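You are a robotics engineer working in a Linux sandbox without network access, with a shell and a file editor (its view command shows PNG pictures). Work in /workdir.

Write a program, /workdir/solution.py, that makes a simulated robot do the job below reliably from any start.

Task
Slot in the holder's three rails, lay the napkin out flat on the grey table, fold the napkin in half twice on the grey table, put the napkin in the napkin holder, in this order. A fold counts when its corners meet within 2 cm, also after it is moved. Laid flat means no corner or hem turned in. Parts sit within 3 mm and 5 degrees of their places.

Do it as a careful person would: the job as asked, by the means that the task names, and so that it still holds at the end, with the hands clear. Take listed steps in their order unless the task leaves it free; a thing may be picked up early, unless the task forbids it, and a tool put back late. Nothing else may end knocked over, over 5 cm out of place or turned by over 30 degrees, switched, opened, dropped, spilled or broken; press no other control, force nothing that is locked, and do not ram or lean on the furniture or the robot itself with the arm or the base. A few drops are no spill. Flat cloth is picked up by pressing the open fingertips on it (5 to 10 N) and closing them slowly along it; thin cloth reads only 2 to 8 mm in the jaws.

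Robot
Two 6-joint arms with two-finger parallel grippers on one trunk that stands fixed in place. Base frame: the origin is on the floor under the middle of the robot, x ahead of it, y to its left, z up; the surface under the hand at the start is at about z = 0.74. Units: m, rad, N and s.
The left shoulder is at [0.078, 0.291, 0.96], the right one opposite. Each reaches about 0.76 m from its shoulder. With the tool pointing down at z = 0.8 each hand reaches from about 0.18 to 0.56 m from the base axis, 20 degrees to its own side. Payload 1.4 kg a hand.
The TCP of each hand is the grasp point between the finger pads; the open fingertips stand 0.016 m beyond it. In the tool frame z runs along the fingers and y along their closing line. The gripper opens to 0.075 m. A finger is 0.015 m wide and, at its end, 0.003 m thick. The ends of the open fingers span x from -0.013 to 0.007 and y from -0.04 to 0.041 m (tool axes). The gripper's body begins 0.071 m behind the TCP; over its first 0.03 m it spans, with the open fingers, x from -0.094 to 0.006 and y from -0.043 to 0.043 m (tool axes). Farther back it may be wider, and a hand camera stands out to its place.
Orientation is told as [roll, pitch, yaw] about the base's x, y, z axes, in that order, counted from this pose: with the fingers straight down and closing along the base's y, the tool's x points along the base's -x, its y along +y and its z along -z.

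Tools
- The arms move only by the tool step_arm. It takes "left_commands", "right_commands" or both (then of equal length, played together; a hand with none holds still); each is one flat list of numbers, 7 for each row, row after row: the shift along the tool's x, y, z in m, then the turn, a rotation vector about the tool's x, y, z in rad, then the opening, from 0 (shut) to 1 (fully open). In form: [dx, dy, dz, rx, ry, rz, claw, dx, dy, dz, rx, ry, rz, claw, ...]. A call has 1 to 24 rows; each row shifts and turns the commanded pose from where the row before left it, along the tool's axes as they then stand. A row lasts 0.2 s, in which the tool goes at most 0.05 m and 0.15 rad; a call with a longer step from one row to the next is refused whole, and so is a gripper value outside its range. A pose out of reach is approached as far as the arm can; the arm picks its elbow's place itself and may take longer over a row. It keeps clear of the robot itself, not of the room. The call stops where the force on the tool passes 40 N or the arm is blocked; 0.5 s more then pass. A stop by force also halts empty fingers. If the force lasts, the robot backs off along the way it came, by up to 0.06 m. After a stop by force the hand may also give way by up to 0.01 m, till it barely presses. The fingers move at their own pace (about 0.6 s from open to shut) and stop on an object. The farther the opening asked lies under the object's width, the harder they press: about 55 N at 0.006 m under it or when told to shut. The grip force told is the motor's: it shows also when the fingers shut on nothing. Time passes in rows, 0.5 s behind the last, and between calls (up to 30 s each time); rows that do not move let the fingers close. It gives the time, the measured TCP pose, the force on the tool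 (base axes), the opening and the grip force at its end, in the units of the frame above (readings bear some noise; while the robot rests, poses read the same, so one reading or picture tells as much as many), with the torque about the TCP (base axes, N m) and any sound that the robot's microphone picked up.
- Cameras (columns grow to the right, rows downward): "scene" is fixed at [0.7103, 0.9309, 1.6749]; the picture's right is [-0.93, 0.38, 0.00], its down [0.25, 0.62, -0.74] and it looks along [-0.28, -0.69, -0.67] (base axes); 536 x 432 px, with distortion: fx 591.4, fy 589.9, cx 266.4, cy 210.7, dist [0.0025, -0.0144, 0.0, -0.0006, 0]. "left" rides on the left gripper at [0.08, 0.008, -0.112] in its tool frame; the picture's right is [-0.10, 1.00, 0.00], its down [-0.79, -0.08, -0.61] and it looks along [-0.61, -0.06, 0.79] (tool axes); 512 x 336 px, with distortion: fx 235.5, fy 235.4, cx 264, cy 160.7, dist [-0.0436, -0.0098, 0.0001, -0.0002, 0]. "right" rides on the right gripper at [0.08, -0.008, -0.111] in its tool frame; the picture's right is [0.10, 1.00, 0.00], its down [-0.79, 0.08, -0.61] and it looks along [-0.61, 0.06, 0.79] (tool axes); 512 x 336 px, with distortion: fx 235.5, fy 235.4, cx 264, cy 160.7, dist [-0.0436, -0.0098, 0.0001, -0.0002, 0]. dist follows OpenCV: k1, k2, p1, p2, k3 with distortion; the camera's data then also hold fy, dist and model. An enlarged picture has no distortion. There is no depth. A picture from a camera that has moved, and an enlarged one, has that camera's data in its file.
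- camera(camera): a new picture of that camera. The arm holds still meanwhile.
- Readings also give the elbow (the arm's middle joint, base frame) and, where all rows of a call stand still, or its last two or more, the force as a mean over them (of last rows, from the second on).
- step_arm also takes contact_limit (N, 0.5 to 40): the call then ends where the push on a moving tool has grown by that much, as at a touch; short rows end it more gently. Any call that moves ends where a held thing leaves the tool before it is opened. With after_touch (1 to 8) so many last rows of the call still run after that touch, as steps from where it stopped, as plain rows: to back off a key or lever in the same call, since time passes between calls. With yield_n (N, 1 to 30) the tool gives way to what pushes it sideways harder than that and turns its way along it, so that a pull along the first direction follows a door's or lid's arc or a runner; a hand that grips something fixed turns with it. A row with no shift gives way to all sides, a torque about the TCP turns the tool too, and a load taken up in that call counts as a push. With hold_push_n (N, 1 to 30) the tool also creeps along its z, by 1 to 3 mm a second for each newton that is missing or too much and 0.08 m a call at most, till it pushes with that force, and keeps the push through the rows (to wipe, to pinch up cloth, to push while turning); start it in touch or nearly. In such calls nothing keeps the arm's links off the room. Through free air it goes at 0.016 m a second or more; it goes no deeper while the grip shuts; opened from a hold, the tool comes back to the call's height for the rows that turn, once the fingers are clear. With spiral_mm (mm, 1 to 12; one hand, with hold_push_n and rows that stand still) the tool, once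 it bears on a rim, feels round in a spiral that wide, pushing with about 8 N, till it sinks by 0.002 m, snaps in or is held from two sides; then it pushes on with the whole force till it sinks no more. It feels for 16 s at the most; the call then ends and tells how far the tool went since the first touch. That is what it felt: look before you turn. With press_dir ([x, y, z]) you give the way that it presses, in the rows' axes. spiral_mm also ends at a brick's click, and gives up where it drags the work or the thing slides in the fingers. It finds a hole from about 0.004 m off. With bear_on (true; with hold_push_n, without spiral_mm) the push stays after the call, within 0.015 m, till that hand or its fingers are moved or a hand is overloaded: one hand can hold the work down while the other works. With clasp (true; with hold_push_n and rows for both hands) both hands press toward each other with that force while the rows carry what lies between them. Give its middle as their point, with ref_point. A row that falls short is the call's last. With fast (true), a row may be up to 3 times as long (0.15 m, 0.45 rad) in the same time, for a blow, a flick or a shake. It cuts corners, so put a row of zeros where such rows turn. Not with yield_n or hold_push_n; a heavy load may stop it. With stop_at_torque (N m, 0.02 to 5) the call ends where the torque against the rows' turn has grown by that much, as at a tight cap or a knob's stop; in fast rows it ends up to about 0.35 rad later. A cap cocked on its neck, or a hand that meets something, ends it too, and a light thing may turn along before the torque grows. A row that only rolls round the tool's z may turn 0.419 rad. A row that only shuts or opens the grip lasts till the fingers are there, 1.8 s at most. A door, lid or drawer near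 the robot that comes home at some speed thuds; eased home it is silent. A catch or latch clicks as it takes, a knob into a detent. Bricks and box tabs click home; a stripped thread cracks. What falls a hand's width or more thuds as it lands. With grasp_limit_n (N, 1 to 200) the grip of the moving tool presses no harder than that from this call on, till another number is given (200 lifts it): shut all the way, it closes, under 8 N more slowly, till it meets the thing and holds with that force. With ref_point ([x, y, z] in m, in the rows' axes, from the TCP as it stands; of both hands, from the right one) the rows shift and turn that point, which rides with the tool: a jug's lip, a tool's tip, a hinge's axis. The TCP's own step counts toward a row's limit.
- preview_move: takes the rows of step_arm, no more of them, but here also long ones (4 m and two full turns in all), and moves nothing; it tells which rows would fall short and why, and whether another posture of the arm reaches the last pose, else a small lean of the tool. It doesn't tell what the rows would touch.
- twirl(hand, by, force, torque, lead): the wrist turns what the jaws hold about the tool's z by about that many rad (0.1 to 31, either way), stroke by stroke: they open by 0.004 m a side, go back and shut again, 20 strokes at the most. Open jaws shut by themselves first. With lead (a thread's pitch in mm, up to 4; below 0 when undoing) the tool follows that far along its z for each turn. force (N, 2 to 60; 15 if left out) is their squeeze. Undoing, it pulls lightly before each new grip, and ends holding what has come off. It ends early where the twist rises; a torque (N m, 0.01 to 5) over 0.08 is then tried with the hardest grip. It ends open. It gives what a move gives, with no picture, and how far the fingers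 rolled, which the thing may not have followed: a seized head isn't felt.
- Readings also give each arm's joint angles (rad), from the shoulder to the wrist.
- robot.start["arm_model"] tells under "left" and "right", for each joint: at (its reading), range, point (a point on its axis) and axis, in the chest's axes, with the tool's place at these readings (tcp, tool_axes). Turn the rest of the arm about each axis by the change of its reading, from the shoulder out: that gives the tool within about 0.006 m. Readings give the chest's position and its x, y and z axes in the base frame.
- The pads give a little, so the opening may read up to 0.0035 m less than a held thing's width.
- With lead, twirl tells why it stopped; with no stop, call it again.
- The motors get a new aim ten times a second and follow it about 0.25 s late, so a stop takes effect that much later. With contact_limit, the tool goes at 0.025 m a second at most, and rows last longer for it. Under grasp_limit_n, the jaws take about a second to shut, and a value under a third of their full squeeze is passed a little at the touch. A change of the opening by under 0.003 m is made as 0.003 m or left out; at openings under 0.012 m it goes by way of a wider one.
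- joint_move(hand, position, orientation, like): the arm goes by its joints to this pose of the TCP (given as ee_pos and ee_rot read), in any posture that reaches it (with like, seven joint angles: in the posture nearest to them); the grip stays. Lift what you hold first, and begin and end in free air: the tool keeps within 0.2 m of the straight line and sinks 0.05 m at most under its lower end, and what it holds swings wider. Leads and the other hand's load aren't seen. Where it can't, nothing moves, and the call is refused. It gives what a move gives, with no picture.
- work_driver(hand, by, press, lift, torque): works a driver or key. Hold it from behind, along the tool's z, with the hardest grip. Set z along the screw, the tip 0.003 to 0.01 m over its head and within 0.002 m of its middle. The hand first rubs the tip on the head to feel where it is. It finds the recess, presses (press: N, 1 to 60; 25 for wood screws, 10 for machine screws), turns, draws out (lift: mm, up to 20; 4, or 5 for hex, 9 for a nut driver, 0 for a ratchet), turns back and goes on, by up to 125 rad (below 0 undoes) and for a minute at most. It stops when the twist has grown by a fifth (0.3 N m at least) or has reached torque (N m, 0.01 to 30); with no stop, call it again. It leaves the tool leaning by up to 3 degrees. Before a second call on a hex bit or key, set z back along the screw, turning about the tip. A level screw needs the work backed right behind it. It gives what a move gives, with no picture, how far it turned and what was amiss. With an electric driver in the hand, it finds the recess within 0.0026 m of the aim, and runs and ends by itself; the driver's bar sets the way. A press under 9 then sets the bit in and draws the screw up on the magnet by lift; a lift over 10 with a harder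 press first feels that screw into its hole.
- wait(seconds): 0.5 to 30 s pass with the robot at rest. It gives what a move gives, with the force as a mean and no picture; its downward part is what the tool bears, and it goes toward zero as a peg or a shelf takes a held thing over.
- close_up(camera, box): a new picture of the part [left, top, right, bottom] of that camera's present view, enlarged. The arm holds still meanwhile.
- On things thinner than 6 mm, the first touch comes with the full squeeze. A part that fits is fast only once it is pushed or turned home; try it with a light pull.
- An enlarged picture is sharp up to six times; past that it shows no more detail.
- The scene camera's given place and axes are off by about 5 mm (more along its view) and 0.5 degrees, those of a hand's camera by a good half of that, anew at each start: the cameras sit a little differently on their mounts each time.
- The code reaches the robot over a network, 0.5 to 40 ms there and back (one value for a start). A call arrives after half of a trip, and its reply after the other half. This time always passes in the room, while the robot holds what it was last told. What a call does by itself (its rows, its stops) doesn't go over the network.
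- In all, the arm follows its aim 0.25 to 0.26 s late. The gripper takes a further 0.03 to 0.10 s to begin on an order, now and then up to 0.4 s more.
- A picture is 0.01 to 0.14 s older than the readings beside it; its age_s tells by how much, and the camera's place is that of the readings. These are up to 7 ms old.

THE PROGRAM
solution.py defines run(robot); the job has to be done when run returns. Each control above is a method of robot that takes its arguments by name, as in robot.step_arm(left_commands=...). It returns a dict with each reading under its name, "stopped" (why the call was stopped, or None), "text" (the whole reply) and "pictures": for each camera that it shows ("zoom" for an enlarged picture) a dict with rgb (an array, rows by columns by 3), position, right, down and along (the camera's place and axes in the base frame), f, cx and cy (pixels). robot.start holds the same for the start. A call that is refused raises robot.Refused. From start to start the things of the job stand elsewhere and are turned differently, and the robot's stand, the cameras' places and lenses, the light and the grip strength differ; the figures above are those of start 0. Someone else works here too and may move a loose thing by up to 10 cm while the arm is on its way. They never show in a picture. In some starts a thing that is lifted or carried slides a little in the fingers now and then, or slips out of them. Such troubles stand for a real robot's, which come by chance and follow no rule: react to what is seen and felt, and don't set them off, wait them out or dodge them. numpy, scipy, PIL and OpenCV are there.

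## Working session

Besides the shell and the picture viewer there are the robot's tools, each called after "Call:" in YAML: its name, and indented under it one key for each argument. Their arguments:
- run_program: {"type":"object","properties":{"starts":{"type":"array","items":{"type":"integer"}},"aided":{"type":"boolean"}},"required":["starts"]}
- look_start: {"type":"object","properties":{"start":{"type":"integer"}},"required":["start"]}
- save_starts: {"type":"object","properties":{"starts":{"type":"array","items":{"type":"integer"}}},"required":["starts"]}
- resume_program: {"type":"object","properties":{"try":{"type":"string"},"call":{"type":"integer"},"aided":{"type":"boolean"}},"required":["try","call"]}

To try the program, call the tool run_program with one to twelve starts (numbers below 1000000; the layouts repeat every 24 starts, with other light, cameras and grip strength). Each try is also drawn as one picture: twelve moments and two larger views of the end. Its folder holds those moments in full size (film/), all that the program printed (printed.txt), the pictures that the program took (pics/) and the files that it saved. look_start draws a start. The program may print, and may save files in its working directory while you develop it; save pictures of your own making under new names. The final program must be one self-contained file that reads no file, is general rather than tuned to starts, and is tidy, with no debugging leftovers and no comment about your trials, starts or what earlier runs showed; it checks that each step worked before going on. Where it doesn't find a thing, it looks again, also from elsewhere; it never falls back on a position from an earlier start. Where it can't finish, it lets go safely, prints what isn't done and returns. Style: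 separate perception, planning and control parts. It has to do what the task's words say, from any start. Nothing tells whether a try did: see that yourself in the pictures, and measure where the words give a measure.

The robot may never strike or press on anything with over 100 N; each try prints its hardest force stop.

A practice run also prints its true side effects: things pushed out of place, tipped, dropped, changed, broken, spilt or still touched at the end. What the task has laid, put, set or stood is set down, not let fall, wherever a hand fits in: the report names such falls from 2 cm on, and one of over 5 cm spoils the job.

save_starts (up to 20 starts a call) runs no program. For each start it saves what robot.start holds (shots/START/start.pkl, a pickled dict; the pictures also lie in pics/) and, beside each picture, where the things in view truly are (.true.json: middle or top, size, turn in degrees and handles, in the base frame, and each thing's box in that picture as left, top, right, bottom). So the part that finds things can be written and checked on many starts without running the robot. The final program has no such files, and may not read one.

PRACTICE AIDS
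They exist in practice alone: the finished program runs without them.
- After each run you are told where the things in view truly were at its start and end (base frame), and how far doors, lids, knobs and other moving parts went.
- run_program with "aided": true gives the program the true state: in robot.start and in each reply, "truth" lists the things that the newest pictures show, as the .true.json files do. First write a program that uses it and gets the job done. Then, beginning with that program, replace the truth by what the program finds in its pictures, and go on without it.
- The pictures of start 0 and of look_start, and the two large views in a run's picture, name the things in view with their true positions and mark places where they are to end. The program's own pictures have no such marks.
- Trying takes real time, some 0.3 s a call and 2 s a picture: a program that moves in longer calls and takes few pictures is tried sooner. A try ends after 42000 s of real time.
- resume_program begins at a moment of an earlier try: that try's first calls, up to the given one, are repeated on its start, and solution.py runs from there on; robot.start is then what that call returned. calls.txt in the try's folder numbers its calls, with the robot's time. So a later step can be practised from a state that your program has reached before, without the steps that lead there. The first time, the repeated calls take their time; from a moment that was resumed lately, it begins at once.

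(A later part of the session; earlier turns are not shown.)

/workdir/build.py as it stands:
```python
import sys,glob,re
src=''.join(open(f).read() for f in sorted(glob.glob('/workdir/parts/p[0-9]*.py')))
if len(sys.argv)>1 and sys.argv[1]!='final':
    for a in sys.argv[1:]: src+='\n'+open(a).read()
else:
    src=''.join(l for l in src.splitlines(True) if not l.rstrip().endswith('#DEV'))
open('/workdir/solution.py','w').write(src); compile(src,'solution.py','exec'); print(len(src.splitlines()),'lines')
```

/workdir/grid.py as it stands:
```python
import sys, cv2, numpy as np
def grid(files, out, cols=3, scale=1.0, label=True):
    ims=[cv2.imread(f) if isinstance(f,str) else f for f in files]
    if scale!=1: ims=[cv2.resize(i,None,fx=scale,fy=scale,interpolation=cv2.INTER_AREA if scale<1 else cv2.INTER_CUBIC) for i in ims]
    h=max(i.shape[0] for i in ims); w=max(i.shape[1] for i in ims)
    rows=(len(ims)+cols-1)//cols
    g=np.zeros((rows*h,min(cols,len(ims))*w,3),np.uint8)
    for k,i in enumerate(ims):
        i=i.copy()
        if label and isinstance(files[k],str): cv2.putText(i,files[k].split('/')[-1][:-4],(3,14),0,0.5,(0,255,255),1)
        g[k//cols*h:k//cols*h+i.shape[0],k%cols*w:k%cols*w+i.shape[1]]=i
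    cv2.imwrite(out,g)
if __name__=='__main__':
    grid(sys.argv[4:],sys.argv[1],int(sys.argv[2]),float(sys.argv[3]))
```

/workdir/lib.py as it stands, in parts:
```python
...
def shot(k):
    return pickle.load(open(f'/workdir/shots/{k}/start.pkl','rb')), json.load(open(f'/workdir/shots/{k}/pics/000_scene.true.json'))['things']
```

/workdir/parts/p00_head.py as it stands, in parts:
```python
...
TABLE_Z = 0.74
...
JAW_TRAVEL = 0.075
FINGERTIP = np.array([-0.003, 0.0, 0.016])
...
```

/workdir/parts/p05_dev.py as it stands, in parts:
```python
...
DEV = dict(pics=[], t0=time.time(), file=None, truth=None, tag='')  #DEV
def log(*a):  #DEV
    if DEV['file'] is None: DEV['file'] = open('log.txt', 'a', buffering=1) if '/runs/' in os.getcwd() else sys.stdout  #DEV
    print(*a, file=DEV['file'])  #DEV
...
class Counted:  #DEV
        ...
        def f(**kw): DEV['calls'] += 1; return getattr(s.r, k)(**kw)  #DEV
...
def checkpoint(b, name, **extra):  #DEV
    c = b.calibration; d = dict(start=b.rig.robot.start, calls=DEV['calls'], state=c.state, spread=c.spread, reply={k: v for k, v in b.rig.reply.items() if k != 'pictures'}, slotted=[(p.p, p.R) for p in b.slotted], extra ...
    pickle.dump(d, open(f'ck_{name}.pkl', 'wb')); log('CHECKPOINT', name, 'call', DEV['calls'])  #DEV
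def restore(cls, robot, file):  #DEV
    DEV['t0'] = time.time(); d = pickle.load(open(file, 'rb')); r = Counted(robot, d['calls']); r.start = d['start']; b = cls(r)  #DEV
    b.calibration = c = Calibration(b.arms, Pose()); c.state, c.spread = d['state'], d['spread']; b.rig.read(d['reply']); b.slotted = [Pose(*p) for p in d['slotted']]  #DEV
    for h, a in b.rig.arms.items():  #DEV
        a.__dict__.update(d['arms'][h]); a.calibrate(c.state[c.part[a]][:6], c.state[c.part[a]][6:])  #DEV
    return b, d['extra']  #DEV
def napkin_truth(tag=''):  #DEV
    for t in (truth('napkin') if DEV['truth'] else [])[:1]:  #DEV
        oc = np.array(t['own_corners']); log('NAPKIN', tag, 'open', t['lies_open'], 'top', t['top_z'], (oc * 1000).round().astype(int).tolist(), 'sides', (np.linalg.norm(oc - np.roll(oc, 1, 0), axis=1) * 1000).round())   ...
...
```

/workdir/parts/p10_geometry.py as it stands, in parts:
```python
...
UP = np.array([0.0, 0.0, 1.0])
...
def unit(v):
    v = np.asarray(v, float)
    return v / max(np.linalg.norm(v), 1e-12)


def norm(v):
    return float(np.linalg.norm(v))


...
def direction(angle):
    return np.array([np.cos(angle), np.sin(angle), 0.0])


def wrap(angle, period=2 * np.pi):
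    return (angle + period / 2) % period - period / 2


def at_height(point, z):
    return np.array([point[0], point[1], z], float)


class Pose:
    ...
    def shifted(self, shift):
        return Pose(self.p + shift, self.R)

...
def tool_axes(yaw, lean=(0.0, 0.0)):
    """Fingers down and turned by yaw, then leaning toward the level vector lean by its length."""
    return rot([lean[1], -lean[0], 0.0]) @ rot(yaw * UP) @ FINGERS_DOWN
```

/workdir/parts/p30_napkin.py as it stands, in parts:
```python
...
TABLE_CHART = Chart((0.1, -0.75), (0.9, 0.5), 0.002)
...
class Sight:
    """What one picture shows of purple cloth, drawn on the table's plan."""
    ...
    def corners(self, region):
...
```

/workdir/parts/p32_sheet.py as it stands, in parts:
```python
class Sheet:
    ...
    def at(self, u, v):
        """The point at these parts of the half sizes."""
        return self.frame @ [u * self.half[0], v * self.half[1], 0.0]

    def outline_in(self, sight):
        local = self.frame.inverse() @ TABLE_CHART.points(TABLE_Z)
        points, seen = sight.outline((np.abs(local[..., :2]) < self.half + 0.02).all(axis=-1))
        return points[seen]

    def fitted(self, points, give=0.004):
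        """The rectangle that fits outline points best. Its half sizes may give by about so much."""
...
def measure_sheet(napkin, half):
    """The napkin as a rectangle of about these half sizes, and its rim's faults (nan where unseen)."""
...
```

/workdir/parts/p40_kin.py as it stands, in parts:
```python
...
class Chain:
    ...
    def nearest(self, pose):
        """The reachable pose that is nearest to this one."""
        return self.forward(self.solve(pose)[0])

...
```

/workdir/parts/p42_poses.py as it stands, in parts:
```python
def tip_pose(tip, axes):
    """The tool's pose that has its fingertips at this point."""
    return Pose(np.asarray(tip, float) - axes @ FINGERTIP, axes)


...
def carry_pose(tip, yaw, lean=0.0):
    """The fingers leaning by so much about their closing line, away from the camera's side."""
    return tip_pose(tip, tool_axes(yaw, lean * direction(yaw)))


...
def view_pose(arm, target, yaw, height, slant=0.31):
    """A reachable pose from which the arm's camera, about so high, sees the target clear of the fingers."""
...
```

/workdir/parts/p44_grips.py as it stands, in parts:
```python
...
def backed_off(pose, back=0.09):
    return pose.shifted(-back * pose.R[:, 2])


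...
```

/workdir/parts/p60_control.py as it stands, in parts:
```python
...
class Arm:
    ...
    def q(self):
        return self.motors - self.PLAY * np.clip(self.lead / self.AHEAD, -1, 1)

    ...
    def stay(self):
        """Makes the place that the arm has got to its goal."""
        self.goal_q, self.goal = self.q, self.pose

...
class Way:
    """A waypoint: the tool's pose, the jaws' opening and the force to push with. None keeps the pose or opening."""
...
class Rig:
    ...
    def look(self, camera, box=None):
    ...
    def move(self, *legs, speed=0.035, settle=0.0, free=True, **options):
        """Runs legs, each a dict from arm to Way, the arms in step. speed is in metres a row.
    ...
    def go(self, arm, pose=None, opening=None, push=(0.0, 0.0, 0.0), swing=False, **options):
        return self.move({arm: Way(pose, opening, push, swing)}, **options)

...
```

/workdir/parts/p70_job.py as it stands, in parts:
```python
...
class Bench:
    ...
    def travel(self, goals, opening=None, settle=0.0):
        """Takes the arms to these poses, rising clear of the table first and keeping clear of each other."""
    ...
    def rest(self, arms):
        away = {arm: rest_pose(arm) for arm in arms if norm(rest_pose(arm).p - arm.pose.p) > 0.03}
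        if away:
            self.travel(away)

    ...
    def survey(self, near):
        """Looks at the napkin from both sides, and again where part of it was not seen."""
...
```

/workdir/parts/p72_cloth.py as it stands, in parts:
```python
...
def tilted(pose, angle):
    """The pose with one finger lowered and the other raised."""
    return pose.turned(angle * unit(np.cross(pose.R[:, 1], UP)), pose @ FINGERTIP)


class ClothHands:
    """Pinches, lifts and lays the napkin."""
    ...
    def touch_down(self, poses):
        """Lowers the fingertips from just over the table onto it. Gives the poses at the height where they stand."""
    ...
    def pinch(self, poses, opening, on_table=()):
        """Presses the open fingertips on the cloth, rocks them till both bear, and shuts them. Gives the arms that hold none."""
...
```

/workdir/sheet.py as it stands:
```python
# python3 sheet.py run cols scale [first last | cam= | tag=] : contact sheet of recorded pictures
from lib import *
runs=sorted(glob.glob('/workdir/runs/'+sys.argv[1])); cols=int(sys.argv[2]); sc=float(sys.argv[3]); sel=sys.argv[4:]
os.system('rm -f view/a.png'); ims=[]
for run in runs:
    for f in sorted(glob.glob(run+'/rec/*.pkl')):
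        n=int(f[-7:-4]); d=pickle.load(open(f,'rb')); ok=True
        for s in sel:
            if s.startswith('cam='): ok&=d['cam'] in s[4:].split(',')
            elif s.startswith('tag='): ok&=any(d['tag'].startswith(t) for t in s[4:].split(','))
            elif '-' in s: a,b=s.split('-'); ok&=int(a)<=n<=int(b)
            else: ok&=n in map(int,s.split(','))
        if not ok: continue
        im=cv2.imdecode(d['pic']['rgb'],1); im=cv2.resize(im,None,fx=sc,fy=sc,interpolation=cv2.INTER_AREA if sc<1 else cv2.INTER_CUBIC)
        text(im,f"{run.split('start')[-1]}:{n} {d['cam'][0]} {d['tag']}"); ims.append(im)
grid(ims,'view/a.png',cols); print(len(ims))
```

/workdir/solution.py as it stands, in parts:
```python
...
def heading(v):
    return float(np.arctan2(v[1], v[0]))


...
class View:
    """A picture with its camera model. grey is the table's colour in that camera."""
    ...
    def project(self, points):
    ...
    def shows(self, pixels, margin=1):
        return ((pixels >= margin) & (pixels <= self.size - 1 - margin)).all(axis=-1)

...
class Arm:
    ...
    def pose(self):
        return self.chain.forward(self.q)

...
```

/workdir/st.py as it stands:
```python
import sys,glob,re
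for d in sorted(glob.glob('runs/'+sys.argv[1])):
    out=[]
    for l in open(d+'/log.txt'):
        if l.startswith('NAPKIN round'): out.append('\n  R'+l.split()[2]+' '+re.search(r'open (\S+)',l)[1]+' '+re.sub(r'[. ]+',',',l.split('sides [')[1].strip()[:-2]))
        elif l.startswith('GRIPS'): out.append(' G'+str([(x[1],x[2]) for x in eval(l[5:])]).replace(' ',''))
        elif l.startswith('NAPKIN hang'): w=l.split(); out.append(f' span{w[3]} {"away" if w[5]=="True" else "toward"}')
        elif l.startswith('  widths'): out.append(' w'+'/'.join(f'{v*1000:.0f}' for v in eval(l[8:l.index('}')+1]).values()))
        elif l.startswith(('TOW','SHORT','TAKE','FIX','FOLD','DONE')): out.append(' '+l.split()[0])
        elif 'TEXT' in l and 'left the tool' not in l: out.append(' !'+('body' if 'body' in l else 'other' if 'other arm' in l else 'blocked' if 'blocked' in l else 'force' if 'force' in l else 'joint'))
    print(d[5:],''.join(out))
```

View /workdir/view/a.png

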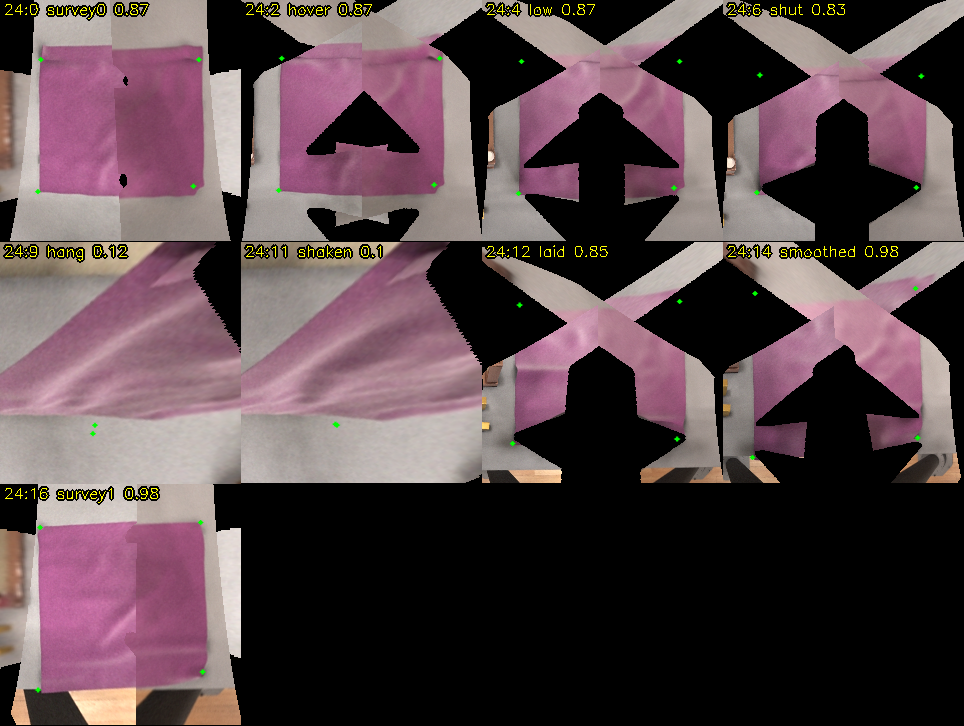

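```bash
cd /workdir && cat > parts/p78_fold.py <<'E'


class Folder:
    """Folds the napkin in half: pinches up its middle line, lifts that, and lays both halves down behind it."""

    OPENING, INSET, LEAN = 0.056, 0.017, 0.7

    def __init__(self, bench):
        self.bench, self.rig, self.hands = bench, bench.rig, ClothHands(bench)

    def sight_corners(self, sheet, places, yaws):
        """Each arm looks at its place (u, v) of the sheet from close by. Gives where that corner lies for that arm."""
        self.bench.travel({arm: arm.chain.nearest(carry_pose(sheet.at(*place) + 0.075 * UP, yaws[arm])) for arm, place in places.items()}, JAW_TRAVEL)
        found = {}
        for arm, place in places.items():
            points = sheet.outline_in(Sight(self.rig.look(arm.name)))
            points = points[np.linalg.norm(points - sheet.at(*place), axis=1) < 0.1]
            found[arm] = sheet.fitted(points, 1e-4).at(*place)
            log('  corner', arm.name, len(points), (found[arm] * 1000).round(1), ((found[arm] - sheet.at(*place)) * 1000).round(1))  #DEV
        return found

    def lay(self, yaws, places, way, depth):
        """Lifts the pinched line till the hems leave the table, and draws it down along the way to these places."""
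        rig = self.rig

        def leg(back, height, lean):
            return {arm: Way(tip_pose(at_height(places[arm] - back * way, TABLE_Z + height), tool_axes(yaw, -lean * way)))
                    for arm, yaw in yaws.items()}

        rig.move({arm: Way(arm.goal.shifted(depth * UP)) for arm in yaws}, speed=0.02)
        DEV['tag'] = 'lifted'; rig.look('scene'); napkin_truth('lifted')  #DEV
        rig.move(leg(1.2 * depth, depth, 0.0), leg(0.6 * depth, 0.55 * depth, 0.3 * self.LEAN), leg(0.015, 0.025, 0.9 * self.LEAN),
                 leg(0.0, 0.012, self.LEAN), speed=0.015, settle=0.003)
        DEV['tag'] = 'laid'; rig.look('scene'); napkin_truth('laid'); [rig.look(a.name) for a in yaws]  #DEV
        rig.move({arm: Way(opening=0.018) for arm in yaws}, {arm: Way(arm.goal.shifted(0.004 * way)) for arm in yaws},
                 {arm: Way(arm.goal.shifted(0.035 * way + 0.01 * UP)) for arm in yaws},
                 {arm: Way(arm.goal.shifted(0.05 * way + 0.06 * UP)) for arm in yaws}, speed=0.012)
E
cat > exp.py <<'E'
def run(robot):
    b,extra=restore(Bench,robot,'/workdir/runs/020_start24/ck_end.pkl'); DEV['limit']=900; rig=b.rig; f=Folder(b)
    try:
        DEV['tag']='survey0'; n=b.survey(np.array([.41,-.07,TABLE_Z])); napkin_truth('flat')
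        sheet,faults=measure_sheet(n,(.165,.165)); log('SHEET',sheet.frame.p,sheet.frame.yaw,sheet.half,(faults*1000).round())
        yaws={a:sheet.frame.yaw-a.side*np.pi/2 for a in b.arms}; DEV['tag']='corner'
        ends=[f.sight_corners(sheet,{a:(u,a.side) for a in b.arms},yaws) for u in (1,-1)]
        mid={a:(ends[0][a]+ends[1][a])/2+f.INSET*direction(yaws[a]) for a in b.arms}
        poses={a:carry_pose(mid[a],yaws[a]) for a in b.arms}
        b.travel({a:backed_off(p) for a,p in poses.items()},f.OPENING)
        log('EMPTY',f.hands.pinch(poses,f.OPENING)); napkin_truth('pinched'); checkpoint(b,'pinched')
        span=norm(mid[rig.left]-mid[rig.right]); c=np.array([.32,-.07,TABLE_Z])
        f.lay({a:-a.side*np.pi/2 for a in b.arms},{a:c+[0,a.side*span/2,0] for a in b.arms},direction(np.pi),.15)
        DEV['tag']='survey1'; n=b.survey(np.array([.41,-.07,TABLE_Z])); napkin_truth('folded'); checkpoint(b,'fold1')
        sheet,faults=measure_sheet(n,(.165,.0825)); log('SHEET',sheet.frame.p,sheet.frame.yaw,sheet.half,(faults*1000).round())
    except KeyboardInterrupt: log('watchdog')
E
python build.py exp.py
```

```text
2039 lines
```

Call:
resume_program:
  try: "020_start24"
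  call: 142
  aided: true

```text
start 24: the program ran to its end; ended at 238 s after 33 calls; force stops 0; side effects: none; picture: runs/028_start24/film.png
truly, at the start (base frame, m): rhinestone rail middle [0.286, 0.281, 0.752], turned -99.0 degrees; rhinestone rail middle [0.338, 0.253, 0.752], turned 87.0 degrees; rhinestone rail middle [0.372, 0.257, 0.752], turned -89.0 degrees; napkin middle [0.458, -0.135, 0.755], its own corners [[0.472, -0.083, 0.741], [0.554, -0.101, 0.756], [0.523, -0.224, 0.741], [0.333, -0.131, 0.741]], 37% lying open; grey table top [0.595, -0.02, 0.74], turned -90.0 degrees; napkin holder top [0.54, 0.255, 0.748], turned -90.0 degrees; napkin holder middle [0.54, 0.255, 0.766], turned -90.0 degrees; little drawer middle [0.344, 0.505, 0.755], turned -90.0 degrees; little drawer middle [0.499, 0.465, 0.755], turned -90.0 degrees
truly, at the end (base frame, m): rhinestone rail middle [0.286, 0.281, 0.752], turned -99.0 degrees; rhinestone rail middle [0.338, 0.253, 0.752], turned 87.0 degrees; rhinestone rail middle [0.372, 0.257, 0.752], turned -89.0 degrees; napkin middle [0.385, -0.068, 0.743], its own corners [[0.471, 0.095, 0.741], [0.463, 0.085, 0.757], [0.459, -0.229, 0.743], [0.429, -0.222, 0.741]], 49% lying open; grey table top [0.595, -0.02, 0.74], turned -90.0 degrees; napkin holder top [0.54, 0.255, 0.748], turned -90.0 degrees; napkin holder middle [0.54, 0.255, 0.766], turned -90.0 degrees; red tape gun middle [0.449, -0.526, 0.769], turned 10.0 degrees; little drawer middle [0.499, 0.465, 0.755], turned -90.0 degrees
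truly, parts that move: brown carton left bottom flap turns from 90 (shut) to 0 (open) degrees: 0 at the start, 0 to 0 on the way, 0 at the end; brown carton front bottom flap turns from 90 (shut) to 0 (open) degrees: 0 at the start, 0 to 0 on the way, 0 at the end; brown carton left wall turns from 90 (shut) to 0 (open) degrees: 2 at the start, 2 to 2 on the way, 2 at the end; brown carton left top flap turns from 90 (shut) to 0 (open) degrees: 0 at the start, 0 to 0 on the way, 0 at the end
```

```bash
cd /workdir && grep -v '^    t=' runs/028_start24/log.txt | grep -v '  pic' | cut -c1-260; python sheet.py 028_start24 4 0.8 8-20
```

```text
  cal chi 0.0 err [0. 0. 0.]
  cal chi 0.0 err [0. 0. 0.]
NAPKIN flat open 0.98 top 0.756 [[241, 97, 743], [566, 93, 753], [576, -228, 749], [277, -232, 741]] sides [331. 325. 321. 299.]
SHEET [ 0.4102 -0.0728  0.74  ] 0.036039618514630556 [0.1632 0.1656] [24.  7.  8.  4.  2.  2.  2.  2.  0.  1.  2.  0.  1.  1.  1.  1.  1.  0.  1.  1.  0.  1.  0.  1.  1.  1.  1.  2.  0.  1.  0.  1.  0.  0.  0.  0.  0.  1.  1.  2.  1.  1.  1.  6.  0.  2.  2.
 13.]
  corner left 128 [569.8  96.2 740. ] [ 2.5 -2.3  0. ]
  corner right 128 [ 577.6 -234.1  740. ] [-1.6 -1.6  0. ]
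  corner left 139 [237.2  90.8 740. ] [-3.9  4.   0. ]
  corner right 117 [ 264.  -245.3  740. ] [10.9 -1.1  0. ]
  pressed left [-0.5 -0.  -0. ] tilt -0.2
  pressed right [-3.3 -0.  -1.1] tilt 0.1
  widths {'left': 0.0018, 'right': 0.0022} 0.056
EMPTY []
NAPKIN pinched open 0.87 top 0.768 [[262, 100, 744], [547, 94, 753], [559, -228, 744], [279, -233, 741]] sides [333. 285. 322. 280.]
CHECKPOINT pinched call 163
NAPKIN lifted open 0.09 top 0.917 [[402, 102, 750], [439, 89, 764], [439, -226, 754], [423, -228, 762]] sides [331.  42. 315.  18.]
NAPKIN laid open 0.47 top 0.768 [[471, 95, 741], [463, 85, 757], [458, -229, 743], [429, -222, 741]] sides [320.  20. 314.  30.]
NAPKIN folded open 0.49 top 0.76 [[471, 95, 741], [463, 85, 757], [459, -229, 743], [429, -222, 741]] sides [320.  20. 314.  31.]
CHECKPOINT fold1 call 175
SHEET [ 0.3788 -0.072   0.74  ] 1.5431642625963338 [0.1661 0.0807] [8. 0. 1. 3. 1. 1. 1. 3. 1. 1. 1. 3. 2. 1. 1. 2. 4. 1. 0. 1. 4. 1. 1. 1. 2. 1. 0. 1. 1. 1. 0. 0. 1. 1. 1. 1. 1. 1. 0. 1. 1. 1. 1. 3. 2. 1. 1. 5.]
8
```

View /workdir/view/a.png

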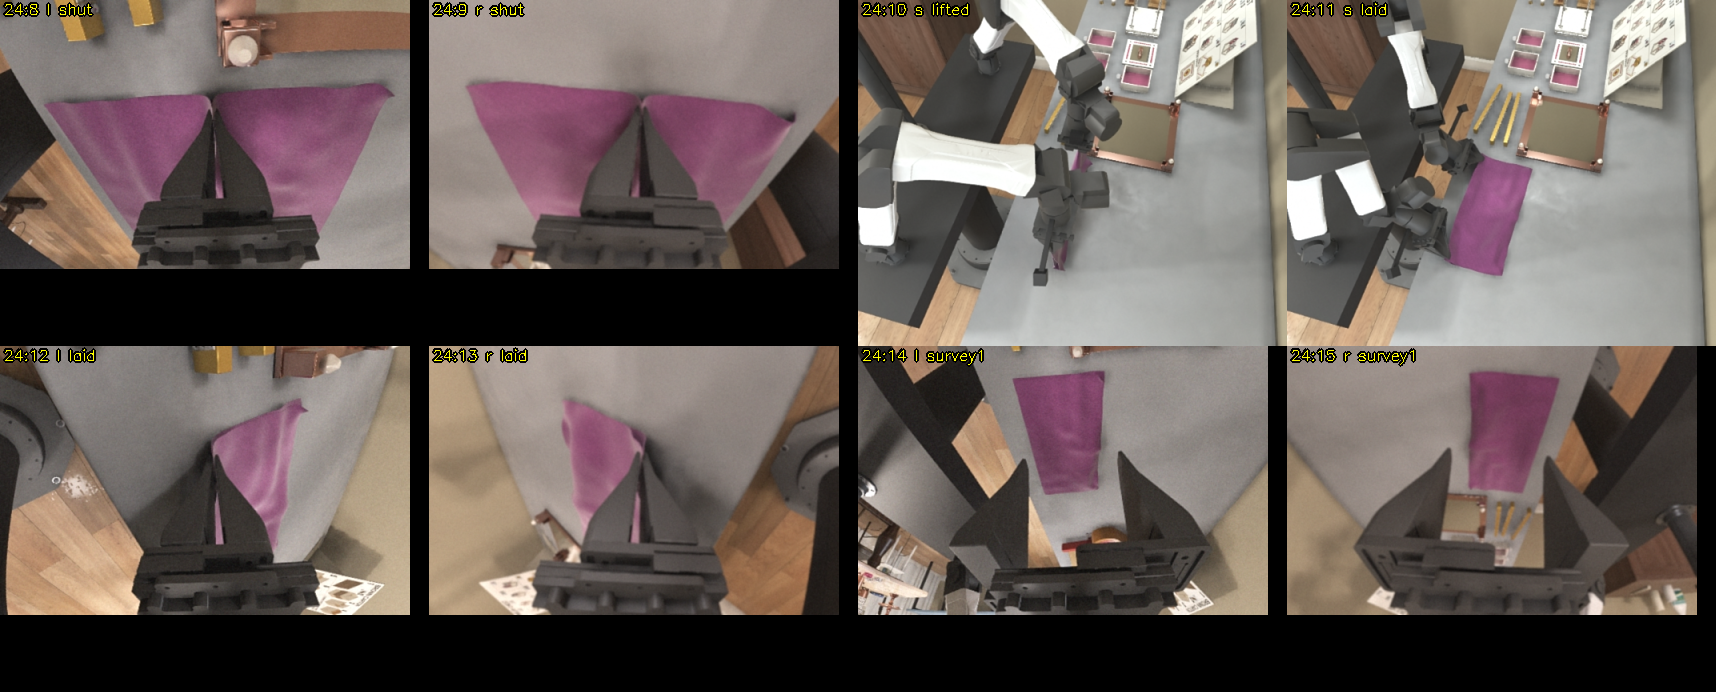

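```bash
cd /workdir && cat > exp.py <<'E'
def run(robot):
    b,extra=restore(Bench,robot,'/workdir/runs/028_start24/ck_fold1.pkl'); DEV['limit']=900; rig=b.rig; f=Folder(b); a=rig.left
    try:
        DEV['tag']='survey0'; n=b.survey(np.array([.38,-.07,TABLE_Z])); napkin_truth('flat')
        sheet,faults=measure_sheet(n,(.165,.0825)); log('SHEET',sheet.frame.p,sheet.frame.yaw,sheet.half,(faults*1000).round())
        yaw=wrap(sheet.frame.yaw-np.pi/2,np.pi); b.rest([rig.right])
        poses={a:carry_pose(sheet.at(0,0),yaw)}
        b.travel({a:backed_off(p) for a,p in poses.items()},f.OPENING)
        log('EMPTY',f.hands.pinch(poses,f.OPENING)); napkin_truth('pinched'); checkpoint(b,'pinched')
        f.lay({a:0.0},{a:np.array([.42,.03,TABLE_Z])},direction(np.pi/2),.15)
        DEV['tag']='survey1'; n=b.survey(np.array([.41,-.05,TABLE_Z])); napkin_truth('folded'); checkpoint(b,'fold2')
        sheet,faults=measure_sheet(n,(.0825,.0825)); log('SHEET',sheet.frame.p,sheet.frame.yaw,sheet.half,(faults*1000).round())
    except KeyboardInterrupt: log('watchdog')
E
python build.py exp.py; cat > lg.sh <<'E'
#!/bin/bash
for d in runs/$1; do echo "== $d"; grep -v '^    t=' $d/log.txt | grep -v '  pic\|cal chi' | cut -c1-${2:-240}; done
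E
chmod +x lg.sh
```

```text
2036 lines
```

Call:
resume_program:
  try: "028_start24"
  call: 175
  aided: true

```text
start 24: the program ran to its end; ended at 273 s after 25 calls; force stops 0; side effects: none; picture: runs/029_start24/film.png
truly, at the start (base frame, m): rhinestone rail middle [0.286, 0.281, 0.752], turned -99.0 degrees; rhinestone rail middle [0.338, 0.253, 0.752], turned 87.0 degrees; rhinestone rail middle [0.372, 0.257, 0.752], turned -89.0 degrees; napkin middle [0.458, -0.135, 0.755], its own corners [[0.472, -0.083, 0.741], [0.554, -0.101, 0.756], [0.523, -0.224, 0.741], [0.333, -0.131, 0.741]], 37% lying open; grey table top [0.595, -0.02, 0.74], turned -90.0 degrees; napkin holder top [0.54, 0.255, 0.748], turned -90.0 degrees; napkin holder middle [0.54, 0.255, 0.766], turned -90.0 degrees; little drawer middle [0.344, 0.505, 0.755], turned -90.0 degrees; little drawer middle [0.499, 0.465, 0.755], turned -90.0 degrees
truly, at the end (base frame, m): rhinestone rail middle [0.286, 0.281, 0.752], turned -99.0 degrees; rhinestone rail middle [0.338, 0.253, 0.752], turned 87.0 degrees; rhinestone rail middle [0.372, 0.257, 0.752], turned -89.0 degrees; napkin middle [0.431, -0.037, 0.751], its own corners [[0.512, -0.113, 0.741], [0.465, -0.064, 0.75], [0.532, -0.083, 0.746], [0.494, -0.113, 0.758]], 26% lying open; grey table top [0.595, -0.02, 0.74], turned -90.0 degrees; napkin holder top [0.54, 0.255, 0.748], turned -90.0 degrees; napkin holder middle [0.54, 0.255, 0.766], turned -90.0 degrees; red tape gun middle [0.449, -0.526, 0.769], turned 10.0 degrees; little drawer middle [0.499, 0.465, 0.755], turned -90.0 degrees
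```

```bash
cd /workdir && ./lg.sh '029*'; python sheet.py 029_start24 4 0.8 2-20
```

```text
== runs/029_start24
NAPKIN flat open 0.49 top 0.76 [[471, 95, 741], [463, 85, 757], [459, -229, 743], [429, -222, 741]] sides [320.  20. 314.  31.]
SHEET [ 0.3782 -0.072   0.74  ] 1.5461241727510935 [0.166  0.0806] [8. 1. 1. 3. 1. 1. 0. 3. 1. 1. 1. 2. 3. 1. 0. 1. 4. 0. 0. 1. 5. 1. 0. 1. 2. 1. 0. 0. 1. 1. 0. 1. 1. 1. 1. 1. 2. 1. 0. 1. 1. 1. 0. 3. 1. 0. 1. 5.]
  pressed left [ 4.4 -6.1  1.4] tilt -0.3
  widths {'left': 0.0018} 0.056
EMPTY []
NAPKIN pinched open 0.41 top 0.797 [[479, 67, 741], [470, 54, 756], [470, -200, 741], [430, -207, 741]] sides [278.  22. 254.  41.]
CHECKPOINT pinched call 190
NAPKIN lifted open 0.11 top 0.937 [[462, -24, 760], [438, -25, 778], [480, -67, 785], [460, -82, 760]] sides [58. 30. 60. 35.]
NAPKIN laid open 0.25 top 0.774 [[513, -112, 742], [465, -63, 749], [532, -82, 747], [494, -112, 759]] sides [25. 69. 70. 50.]
NAPKIN folded open 0.26 top 0.773 [[512, -113, 741], [465, -64, 750], [532, -83, 746], [494, -113, 758]] sides [25. 68. 70. 50.]
CHECKPOINT fold2 call 200
SHEET [ 0.431  -0.0363  0.74  ] 0.1989464083356516 [0.0852 0.084 ] [14. 13.  3.  3.  9.  4.  5.  0.  1.  2.  1.  1.  2.  0.  1.  1.  1.  1.  0.  1.  2.  1.  1.  0.  1.  0.  1.  1.  2.  0.  0.  2.  3.  1.  1.  2.  6.  2.  2.  0. 10.  1.  0. 
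  6.]
7
```

View /workdir/view/a.png

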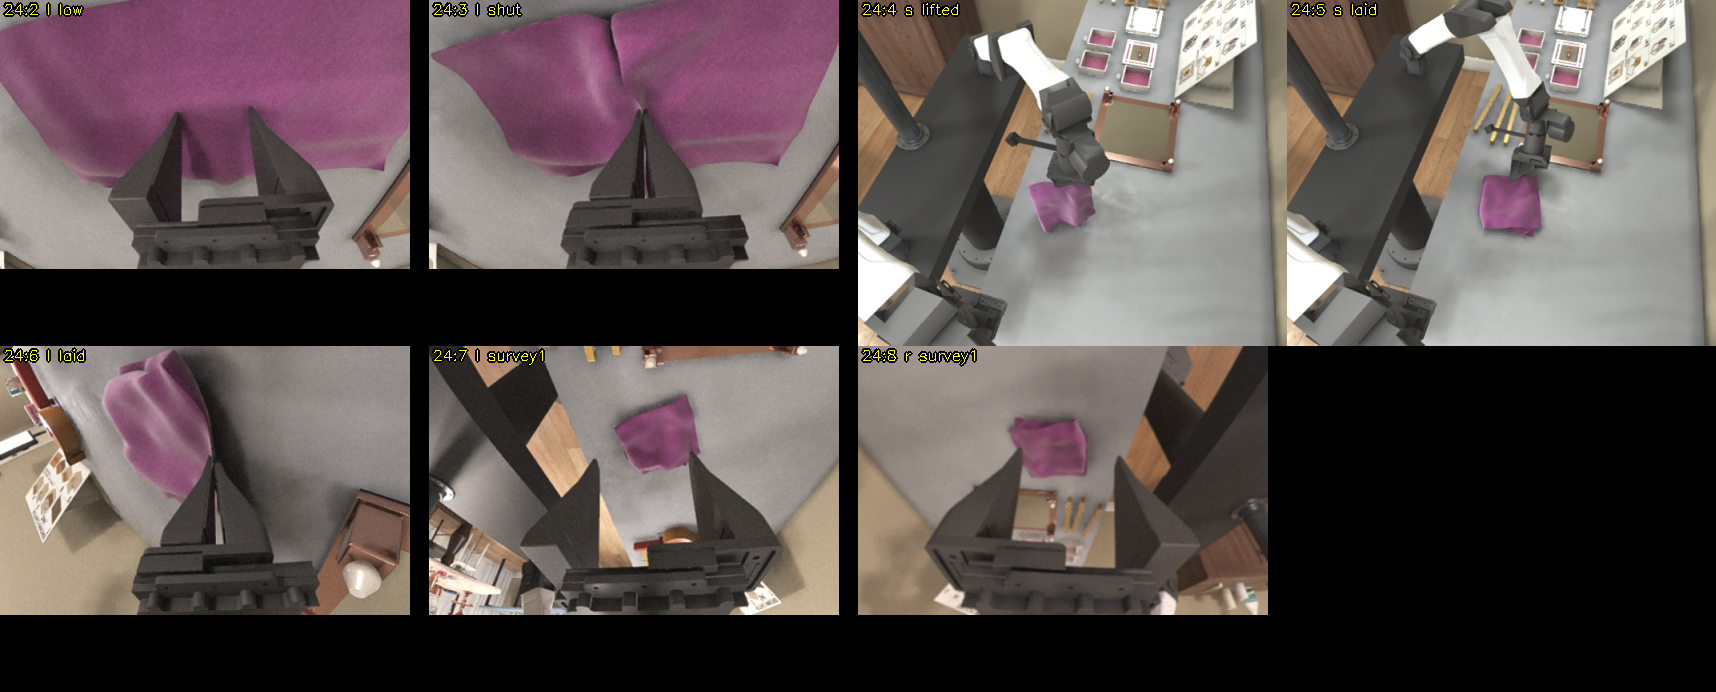

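```bash
cd /workdir
python st.py '021_*'; python plan.py '021_start24,021_start30,021_start31,021_start41' survey 6 0.0016
```

```text
021_start24 
  R0 0.37 147,85,128,212 G[(3.1,0.0),(1.3,0.0)] w2/2 span0.213 away
  R1 0.53 224,74,214,291 G[(4.5,0.0),(2.6,0.52)] w2/2 span0.296 away
  R2 0.74 234,324,173,323 G[(2.5,0.0),(1.0,0.0)] w2/2 span0.300 toward
  R3 0.91 280,312,311,319 G[(1.4,0.16),(1.2,0.0)] w2/2 span0.297 away
  R4 0.89 268,309,305,297 G[(2.0,0.84),(1.7,0.53)] w0/2 w2 span0.315 away
  R5 0.75 220,284,258,310
021_start25 
  R0 0.33 153,27,142,225 G[(1.8,0.0),(0.8,0.0)] w3/2 span0.268 away
  R1 0.37 172,77,297,270 G[(3.1,0.76),(1.8,0.24)] w4/2 span0.270 away
  R2 0.35 166,121,246,223 G[(3.1,0.55),(0.8,0.0)] w4/2 span0.293 away
  R3 0.36 178,116,243,239 G[(2.8,0.84),(0.9,0.34)] w9/2 span0.303 away
  R4 0.46 90,137,260,280 G[(1.9,0.0),(2.9,0.48)] w2/3 span0.165 away
  R5 0.36 141,116,286,145
021_start30 
  R0 0.32 146,77,118,239 G[(1.4,0.08),(1.0,0.0)] w2/2 span0.272 toward
  R1 0.93 326,331,298,323 G[(0.8,1.23),(0.8,0.0)] w2/2 span0.284 away
  R2 0.93 324,326,303,330 G[(1.2,0.0),(1.6,0.08)] w14/2 span0.312 toward
  R3 0.9 265,331,335,327 G[(3.3,0.0),(1.0,0.0)] !joint w2/2 span0.309 away
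  R4 0.68 155,316,220,293 G[(2.2,0.0),(0.9,0.0)] w2/2 span0.306 toward
  R5 0.84 230,329,261,319
021_start31 
  R0 0.34 155,82,145,220 G[(1.1,0.0),(1.3,0.13)] w2/2 span0.324 toward
  R1 0.87 262,329,254,324 G[(1.4,0.48),(1.0,0.0)] w0/0 w2/0 w2 span0.297 away SHORT !joint SHORT !joint SHORT SHORT
  R2 0.73 190,293,184,326 G[(0.8,0.0),(1.4,0.0)] w2/2 span0.327 toward
  R3 0.9 262,324,264,327 G[(1.7,0.16),(1.2,0.0)] w2/2 span0.299 away
  R4 0.86 241,319,274,328 G[(1.0,0.0),(0.7,0.0)] w2/2 SHORT span0.327 toward
  R5 0.89 270,326,271,317
021_start34 
  R0 0.33 161,72,124,151 G[(1.8,0.24),(2.2,0.0)] w2/2 span0.173 toward
  R1 0.5 198,139,159,224 G[(0.6,0.0),(1.2,0.26)] w2/2 span0.257 away
  R2 0.76 275,277,308,242 G[(1.3,0.24),(1.5,0.0)] w2/2 span0.328 toward
  R3 0.61 300,97,311,188 G[(4.5,0.0),(2.9,0.0)] w2/2 span0.302 away
  R4 0.44 264,76,314,216 G[(1.2,0.74),(1.7,0.0)] w3/2 span0.296 toward
  R5 0.5 171,29,320,235
021_start39 
  R0 0.3 138,82,152,193 G[(2.5,0.32),(1.0,0.0)] w2/2 span0.281 away
  R1 0.38 197,85,282,273 G[(1.2,0.32),(1.7,0.29)] w2/3 span0.211 toward
  R2 0.63 331,189,228,273 G[(1.9,0.0),(1.7,1.04)] !joint !blocked SHORT !joint !joint !blocked !joint !joint !blocked !joint !joint !joint !joint !joint !joint w2/0 !joint !joint !joint !joint !joint !joint !joint !joint !joint !joint !joint w2 !joint !joint !joint !joint span0.331 toward !joint !joint !joint !joint !joint !joint
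  R3 0.49 306,176,281,278 G[(1.9,0.16),(1.0,0.26)] !joint !joint !joint !joint !joint !joint !joint !joint w0/2 !joint !joint !joint !joint !joint !joint !joint !joint !joint w2 !joint !joint span0.215 away !joint !joint !joint !joint !joint
  R4 0.66 304,152,249,207 G[(4.5,0.0),(4.5,0.0)] !joint !joint !joint !joint !joint !joint !joint !joint w2/2 !joint !joint !joint span0.224 away !joint !joint !joint !joint !joint
  R5 0.57 195,147,186,206
021_start41 
  R0 0.35 147,82,132,250 G[(3.2,0.0),(0.9,0.0)] w4/2 span0.310 away
  R1 0.41 221,39,282,275 G[(3.2,0.0),(1.4,0.0)] w2/2 span0.269 away
  R2 0.57 137,183,327,223 G[(0.9,0.0),(0.9,0.26)] w2/2 span0.281 toward
  R3 0.89 327,330,326,272 G[(1.5,0.16),(4.5,0.0)] w2/2 span0.313 away
  R4 0.84 307,276,326,294 G[(0.9,0.0),(2.3,0.0)] !force w2/2 span0.292 toward
  R5 0.94 325,331,312,290
021_start44 
  R0 0.35 163,84,169,238 G[(1.3,0.24),(1.5,0.52)] w2/3 span0.264 toward
  R1 0.78 335,217,258,261 G[(0.8,0.74),(1.4,0.0)] w2/6 span0.251 away
  R2 0.75 272,228,275,295 G[(0.9,0.0),(2.8,0.0)] w2/3 span0.293 away
  R3 0.82 243,320,256,294 G[(1.4,0.0),(1.8,0.0)] w2/2 SHORT span0.293 toward
  R4 0.86 303,327,263,327 G[(0.9,0.48),(2.2,0.0)] w0/2 w0 w0 w0 TAKE
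  R5 0.88 305,325,277,325
24
```

View /workdir/view/a.png

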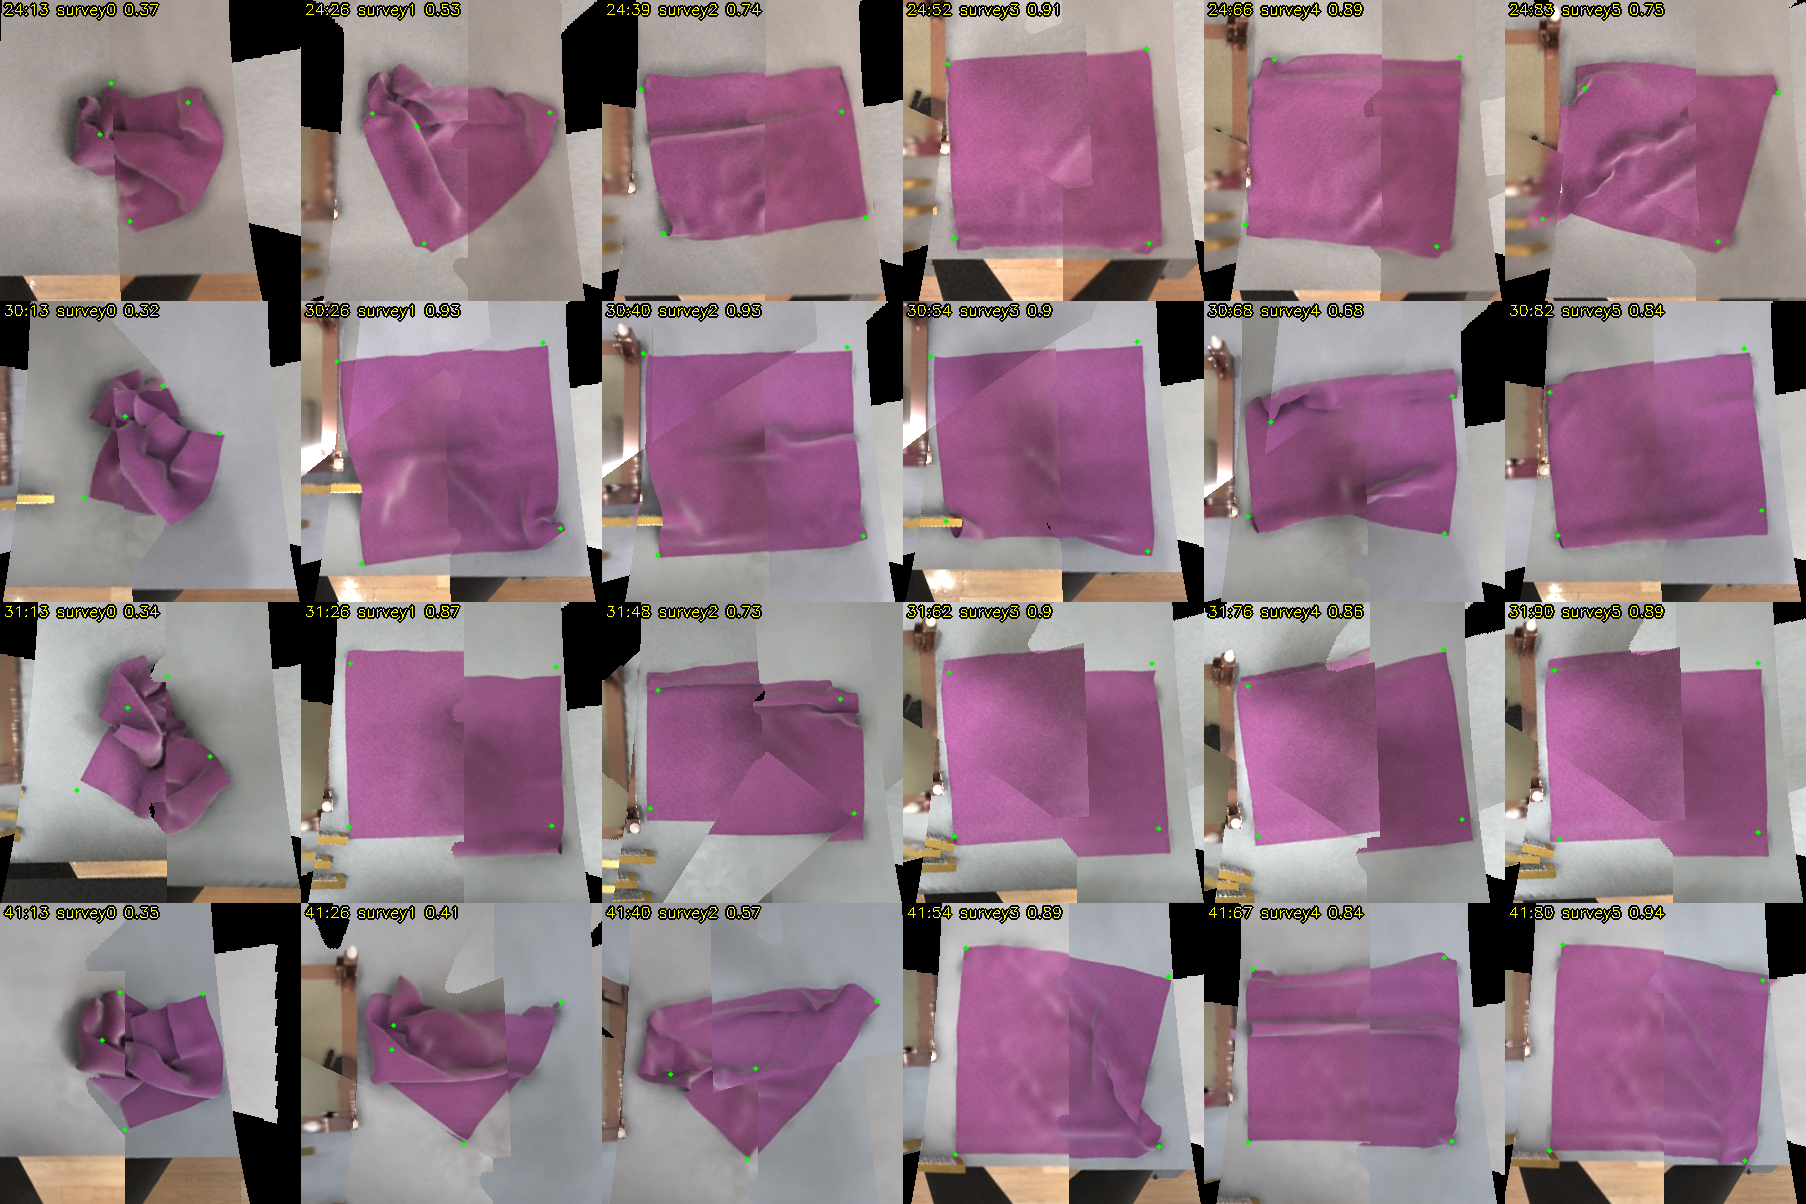

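```bash
cd /workdir && grep -n "restore(" runs/020_start24/solution.py | tail -1; grep CHECKPOINT runs/019*/log.txt runs/018*/log.txt; ls shots | wc -l; python - <<'E'
from lib import *
for k in sorted(map(int,os.listdir('shots'))):
    s,T=shot(k); p=s['pictures']['scene']; v=View(p)
    H=[t for t in T if t['name']=='napkin holder' and 'centre' in t]
    if not H: print(k,'noH'); continue
    h=np.array(H[0]['centre']); P=np.array([[x,y,.74] for x in (h[0]-.29,h[0]+.1) for y in (h[1]-.13,h[1]-.55)])
    c=P.mean(0); d=v.pose.p-c
    print(k,np.round(v.pose.p,2),'elev',round(np.degrees(np.arcsin(d[2]/norm(d)))),'az',round(np.degrees(heading(d))),'mm/px',round(norm(d)/v.focal[0]*1000,1),v.shows(v.project(P)).astype(int))
E
```

```text
1442:    b,ex=restore(Bench,robot,f'/workdir/runs/017_start{k}/ck_{ck}.pkl'); rig=b.rig; sp=Spreader(b); hands=sp.hands
runs/019_start24/log.txt:CHECKPOINT hang call 137
24
0 [0.71 0.93 1.67] elev 42 az 75 mm/px 2.4 [1 1 1 1]
1 [0.55 0.69 1.55] elev 48 az 81 mm/px 2.2 [1 1 1 1]
2 [0.51 0.64 1.63] elev 49 az 85 mm/px 2.2 [1 1 1 1]
3 [ 0.73 -0.45  1.43] elev 52 az -51 mm/px 1.9 [1 1 1 0]
4 [ 0.73 -0.62  1.37] elev 48 az -60 mm/px 1.8 [1 1 1 0]
5 [ 0.83 -0.32  1.56] elev 63 az -26 mm/px 2.2 [1 1 1 0]
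6 [ 0.72 -0.71  1.37] elev 48 az -56 mm/px 1.8 [1 1 1 0]
7 [0.52 0.82 1.74] elev 46 az 79 mm/px 2.4 [1 1 1 1]
8 [0.68 0.29 1.6 ] elev 57 az 59 mm/px 2.0 [1 1 1 1]
9 [0.48 0.65 1.45] elev 42 az 88 mm/px 2.2 [1 1 1 1]
10 [ 0.73 -0.38  1.55] elev 62 az -26 mm/px 2.1 [1 1 1 0]
11 noH
12 [ 0.63 -0.61  1.4 ] elev 50 az -70 mm/px 1.8 [1 1 1 0]
13 [ 0.7  -0.69  1.34] elev 46 az -59 mm/px 1.7 [1 1 1 0]
14 [0.72 0.97 1.66] elev 41 az 72 mm/px 2.4 [1 1 1 1]
15 [ 0.09 -0.75  1.35] elev 42 az -122 mm/px 1.8 [1 0 1 1]
16 [0.76 0.55 1.39] elev 40 az 62 mm/px 1.9 [1 1 1 1]
17 [0.78 0.63 1.49] elev 43 az 62 mm/px 1.9 [1 1 1 1]
18 [ 0.77 -0.25  1.63] elev 69 az -20 mm/px 2.2 [1 1 1 1]
19 noH
20 [0.77 0.41 1.55] elev 52 az 59 mm/px 1.9 [1 1 1 1]
21 noH
22 [ 0.67 -0.64  1.36] elev 47 az -62 mm/px 1.8 [1 1 1 0]
23 [0.46 0.5  1.57] elev 50 az 85 mm/px 1.8 [1 1 1 1]
```

```bash
cd /workdir && cat > exp.py <<'E'
def peek(b,arm,point,tag,yaw=None,height=0.2):
    yaw=-arm.side*np.pi/2 if yaw is None else yaw
    b.travel({arm:view_pose(arm,point,yaw,height,0.6)},JAW_TRAVEL); DEV['tag']=tag+'-wide'
    v=b.rig.look(arm.name); c=v.project(point); DEV['tag']=tag
    c=np.clip(c,[62,42],[450,294]); b.rig.look(arm.name,[c[0]-60,c[1]-40,c[0]+60,c[1]+40]); napkin_truth(tag); return v
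def spread_fingers(b,arm,start,way,yaw,tilt,push):
    h=ClothHands(b); rig=b.rig; pose=carry_pose(start,yaw)
    b.travel({arm:backed_off(pose)},0.006); rig.go(arm,pose.shifted(.015*UP),settle=.002)
    st=h.touch_down({arm:pose})[arm]; sign=np.sign(st.R[:,1]@way)
    rig.move({arm:Way(push=-push*UP)},*[{arm:Way(tilted(st.shifted((o-.006)/2*way),tilt*sign),o,-push*UP)} for o in (.02,.04,.06,.075)],{arm:Way(push=-push*UP)},speed=.009,free=False)
    log('  SPREAD tilt',np.degrees(arm.pose.R[2,1]*sign).round(2),(arm.tip-st@FINGERTIP)*1000); DEV['tag']='spread'; rig.look(arm.name)
    arm.stay(); rig.move({arm:Way(arm.goal.shifted(.02*UP))},{arm:Way(backed_off(arm.goal.shifted(.03*UP),.03))})
def run(robot):
    b,extra=restore(Bench,robot,'/workdir/runs/020_start24/ck_end.pkl'); DEV['limit']=900; rig=b.rig; a=rig.right
    try:
        c=np.array([.262,-.235,TABLE_Z]); v=peek(b,a,c,'ear0'); peek(b,rig.left,np.array([.566,.093,TABLE_Z]),'curl0')
        cs=Sight(v).corners(np.linalg.norm(TABLE_CHART.points(TABLE_Z)-c,axis=-1)<.06); log([(k.point,k.flaw) for k in cs])
        way=unit([-1,-1,0]); true=np.array([.258,-.246,TABLE_Z])
        spread_fingers(b,a,true-.06*way,way,np.pi/2+np.pi/4,.03,8); peek(b,a,c,'ear1')
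        way=unit([1,1,0]); true=np.array([.571,.097,TABLE_Z])
        spread_fingers(b,rig.left,true-.06*way,way,-np.pi/4,.015,8); peek(b,rig.left,true,'curl1')
        checkpoint(b,'end')
    except KeyboardInterrupt: log('watchdog')
E
python build.py exp.py; python - <<'E'
from lib import *
p=carry_pose([0,0,0],0.3); q=tilted(p,.1); print(p.R[:,1],q.R[:,1])
E
```

```text
2046 lines
[-0.2955  0.9553  0.    ] [-0.294   0.9506  0.0998]
```

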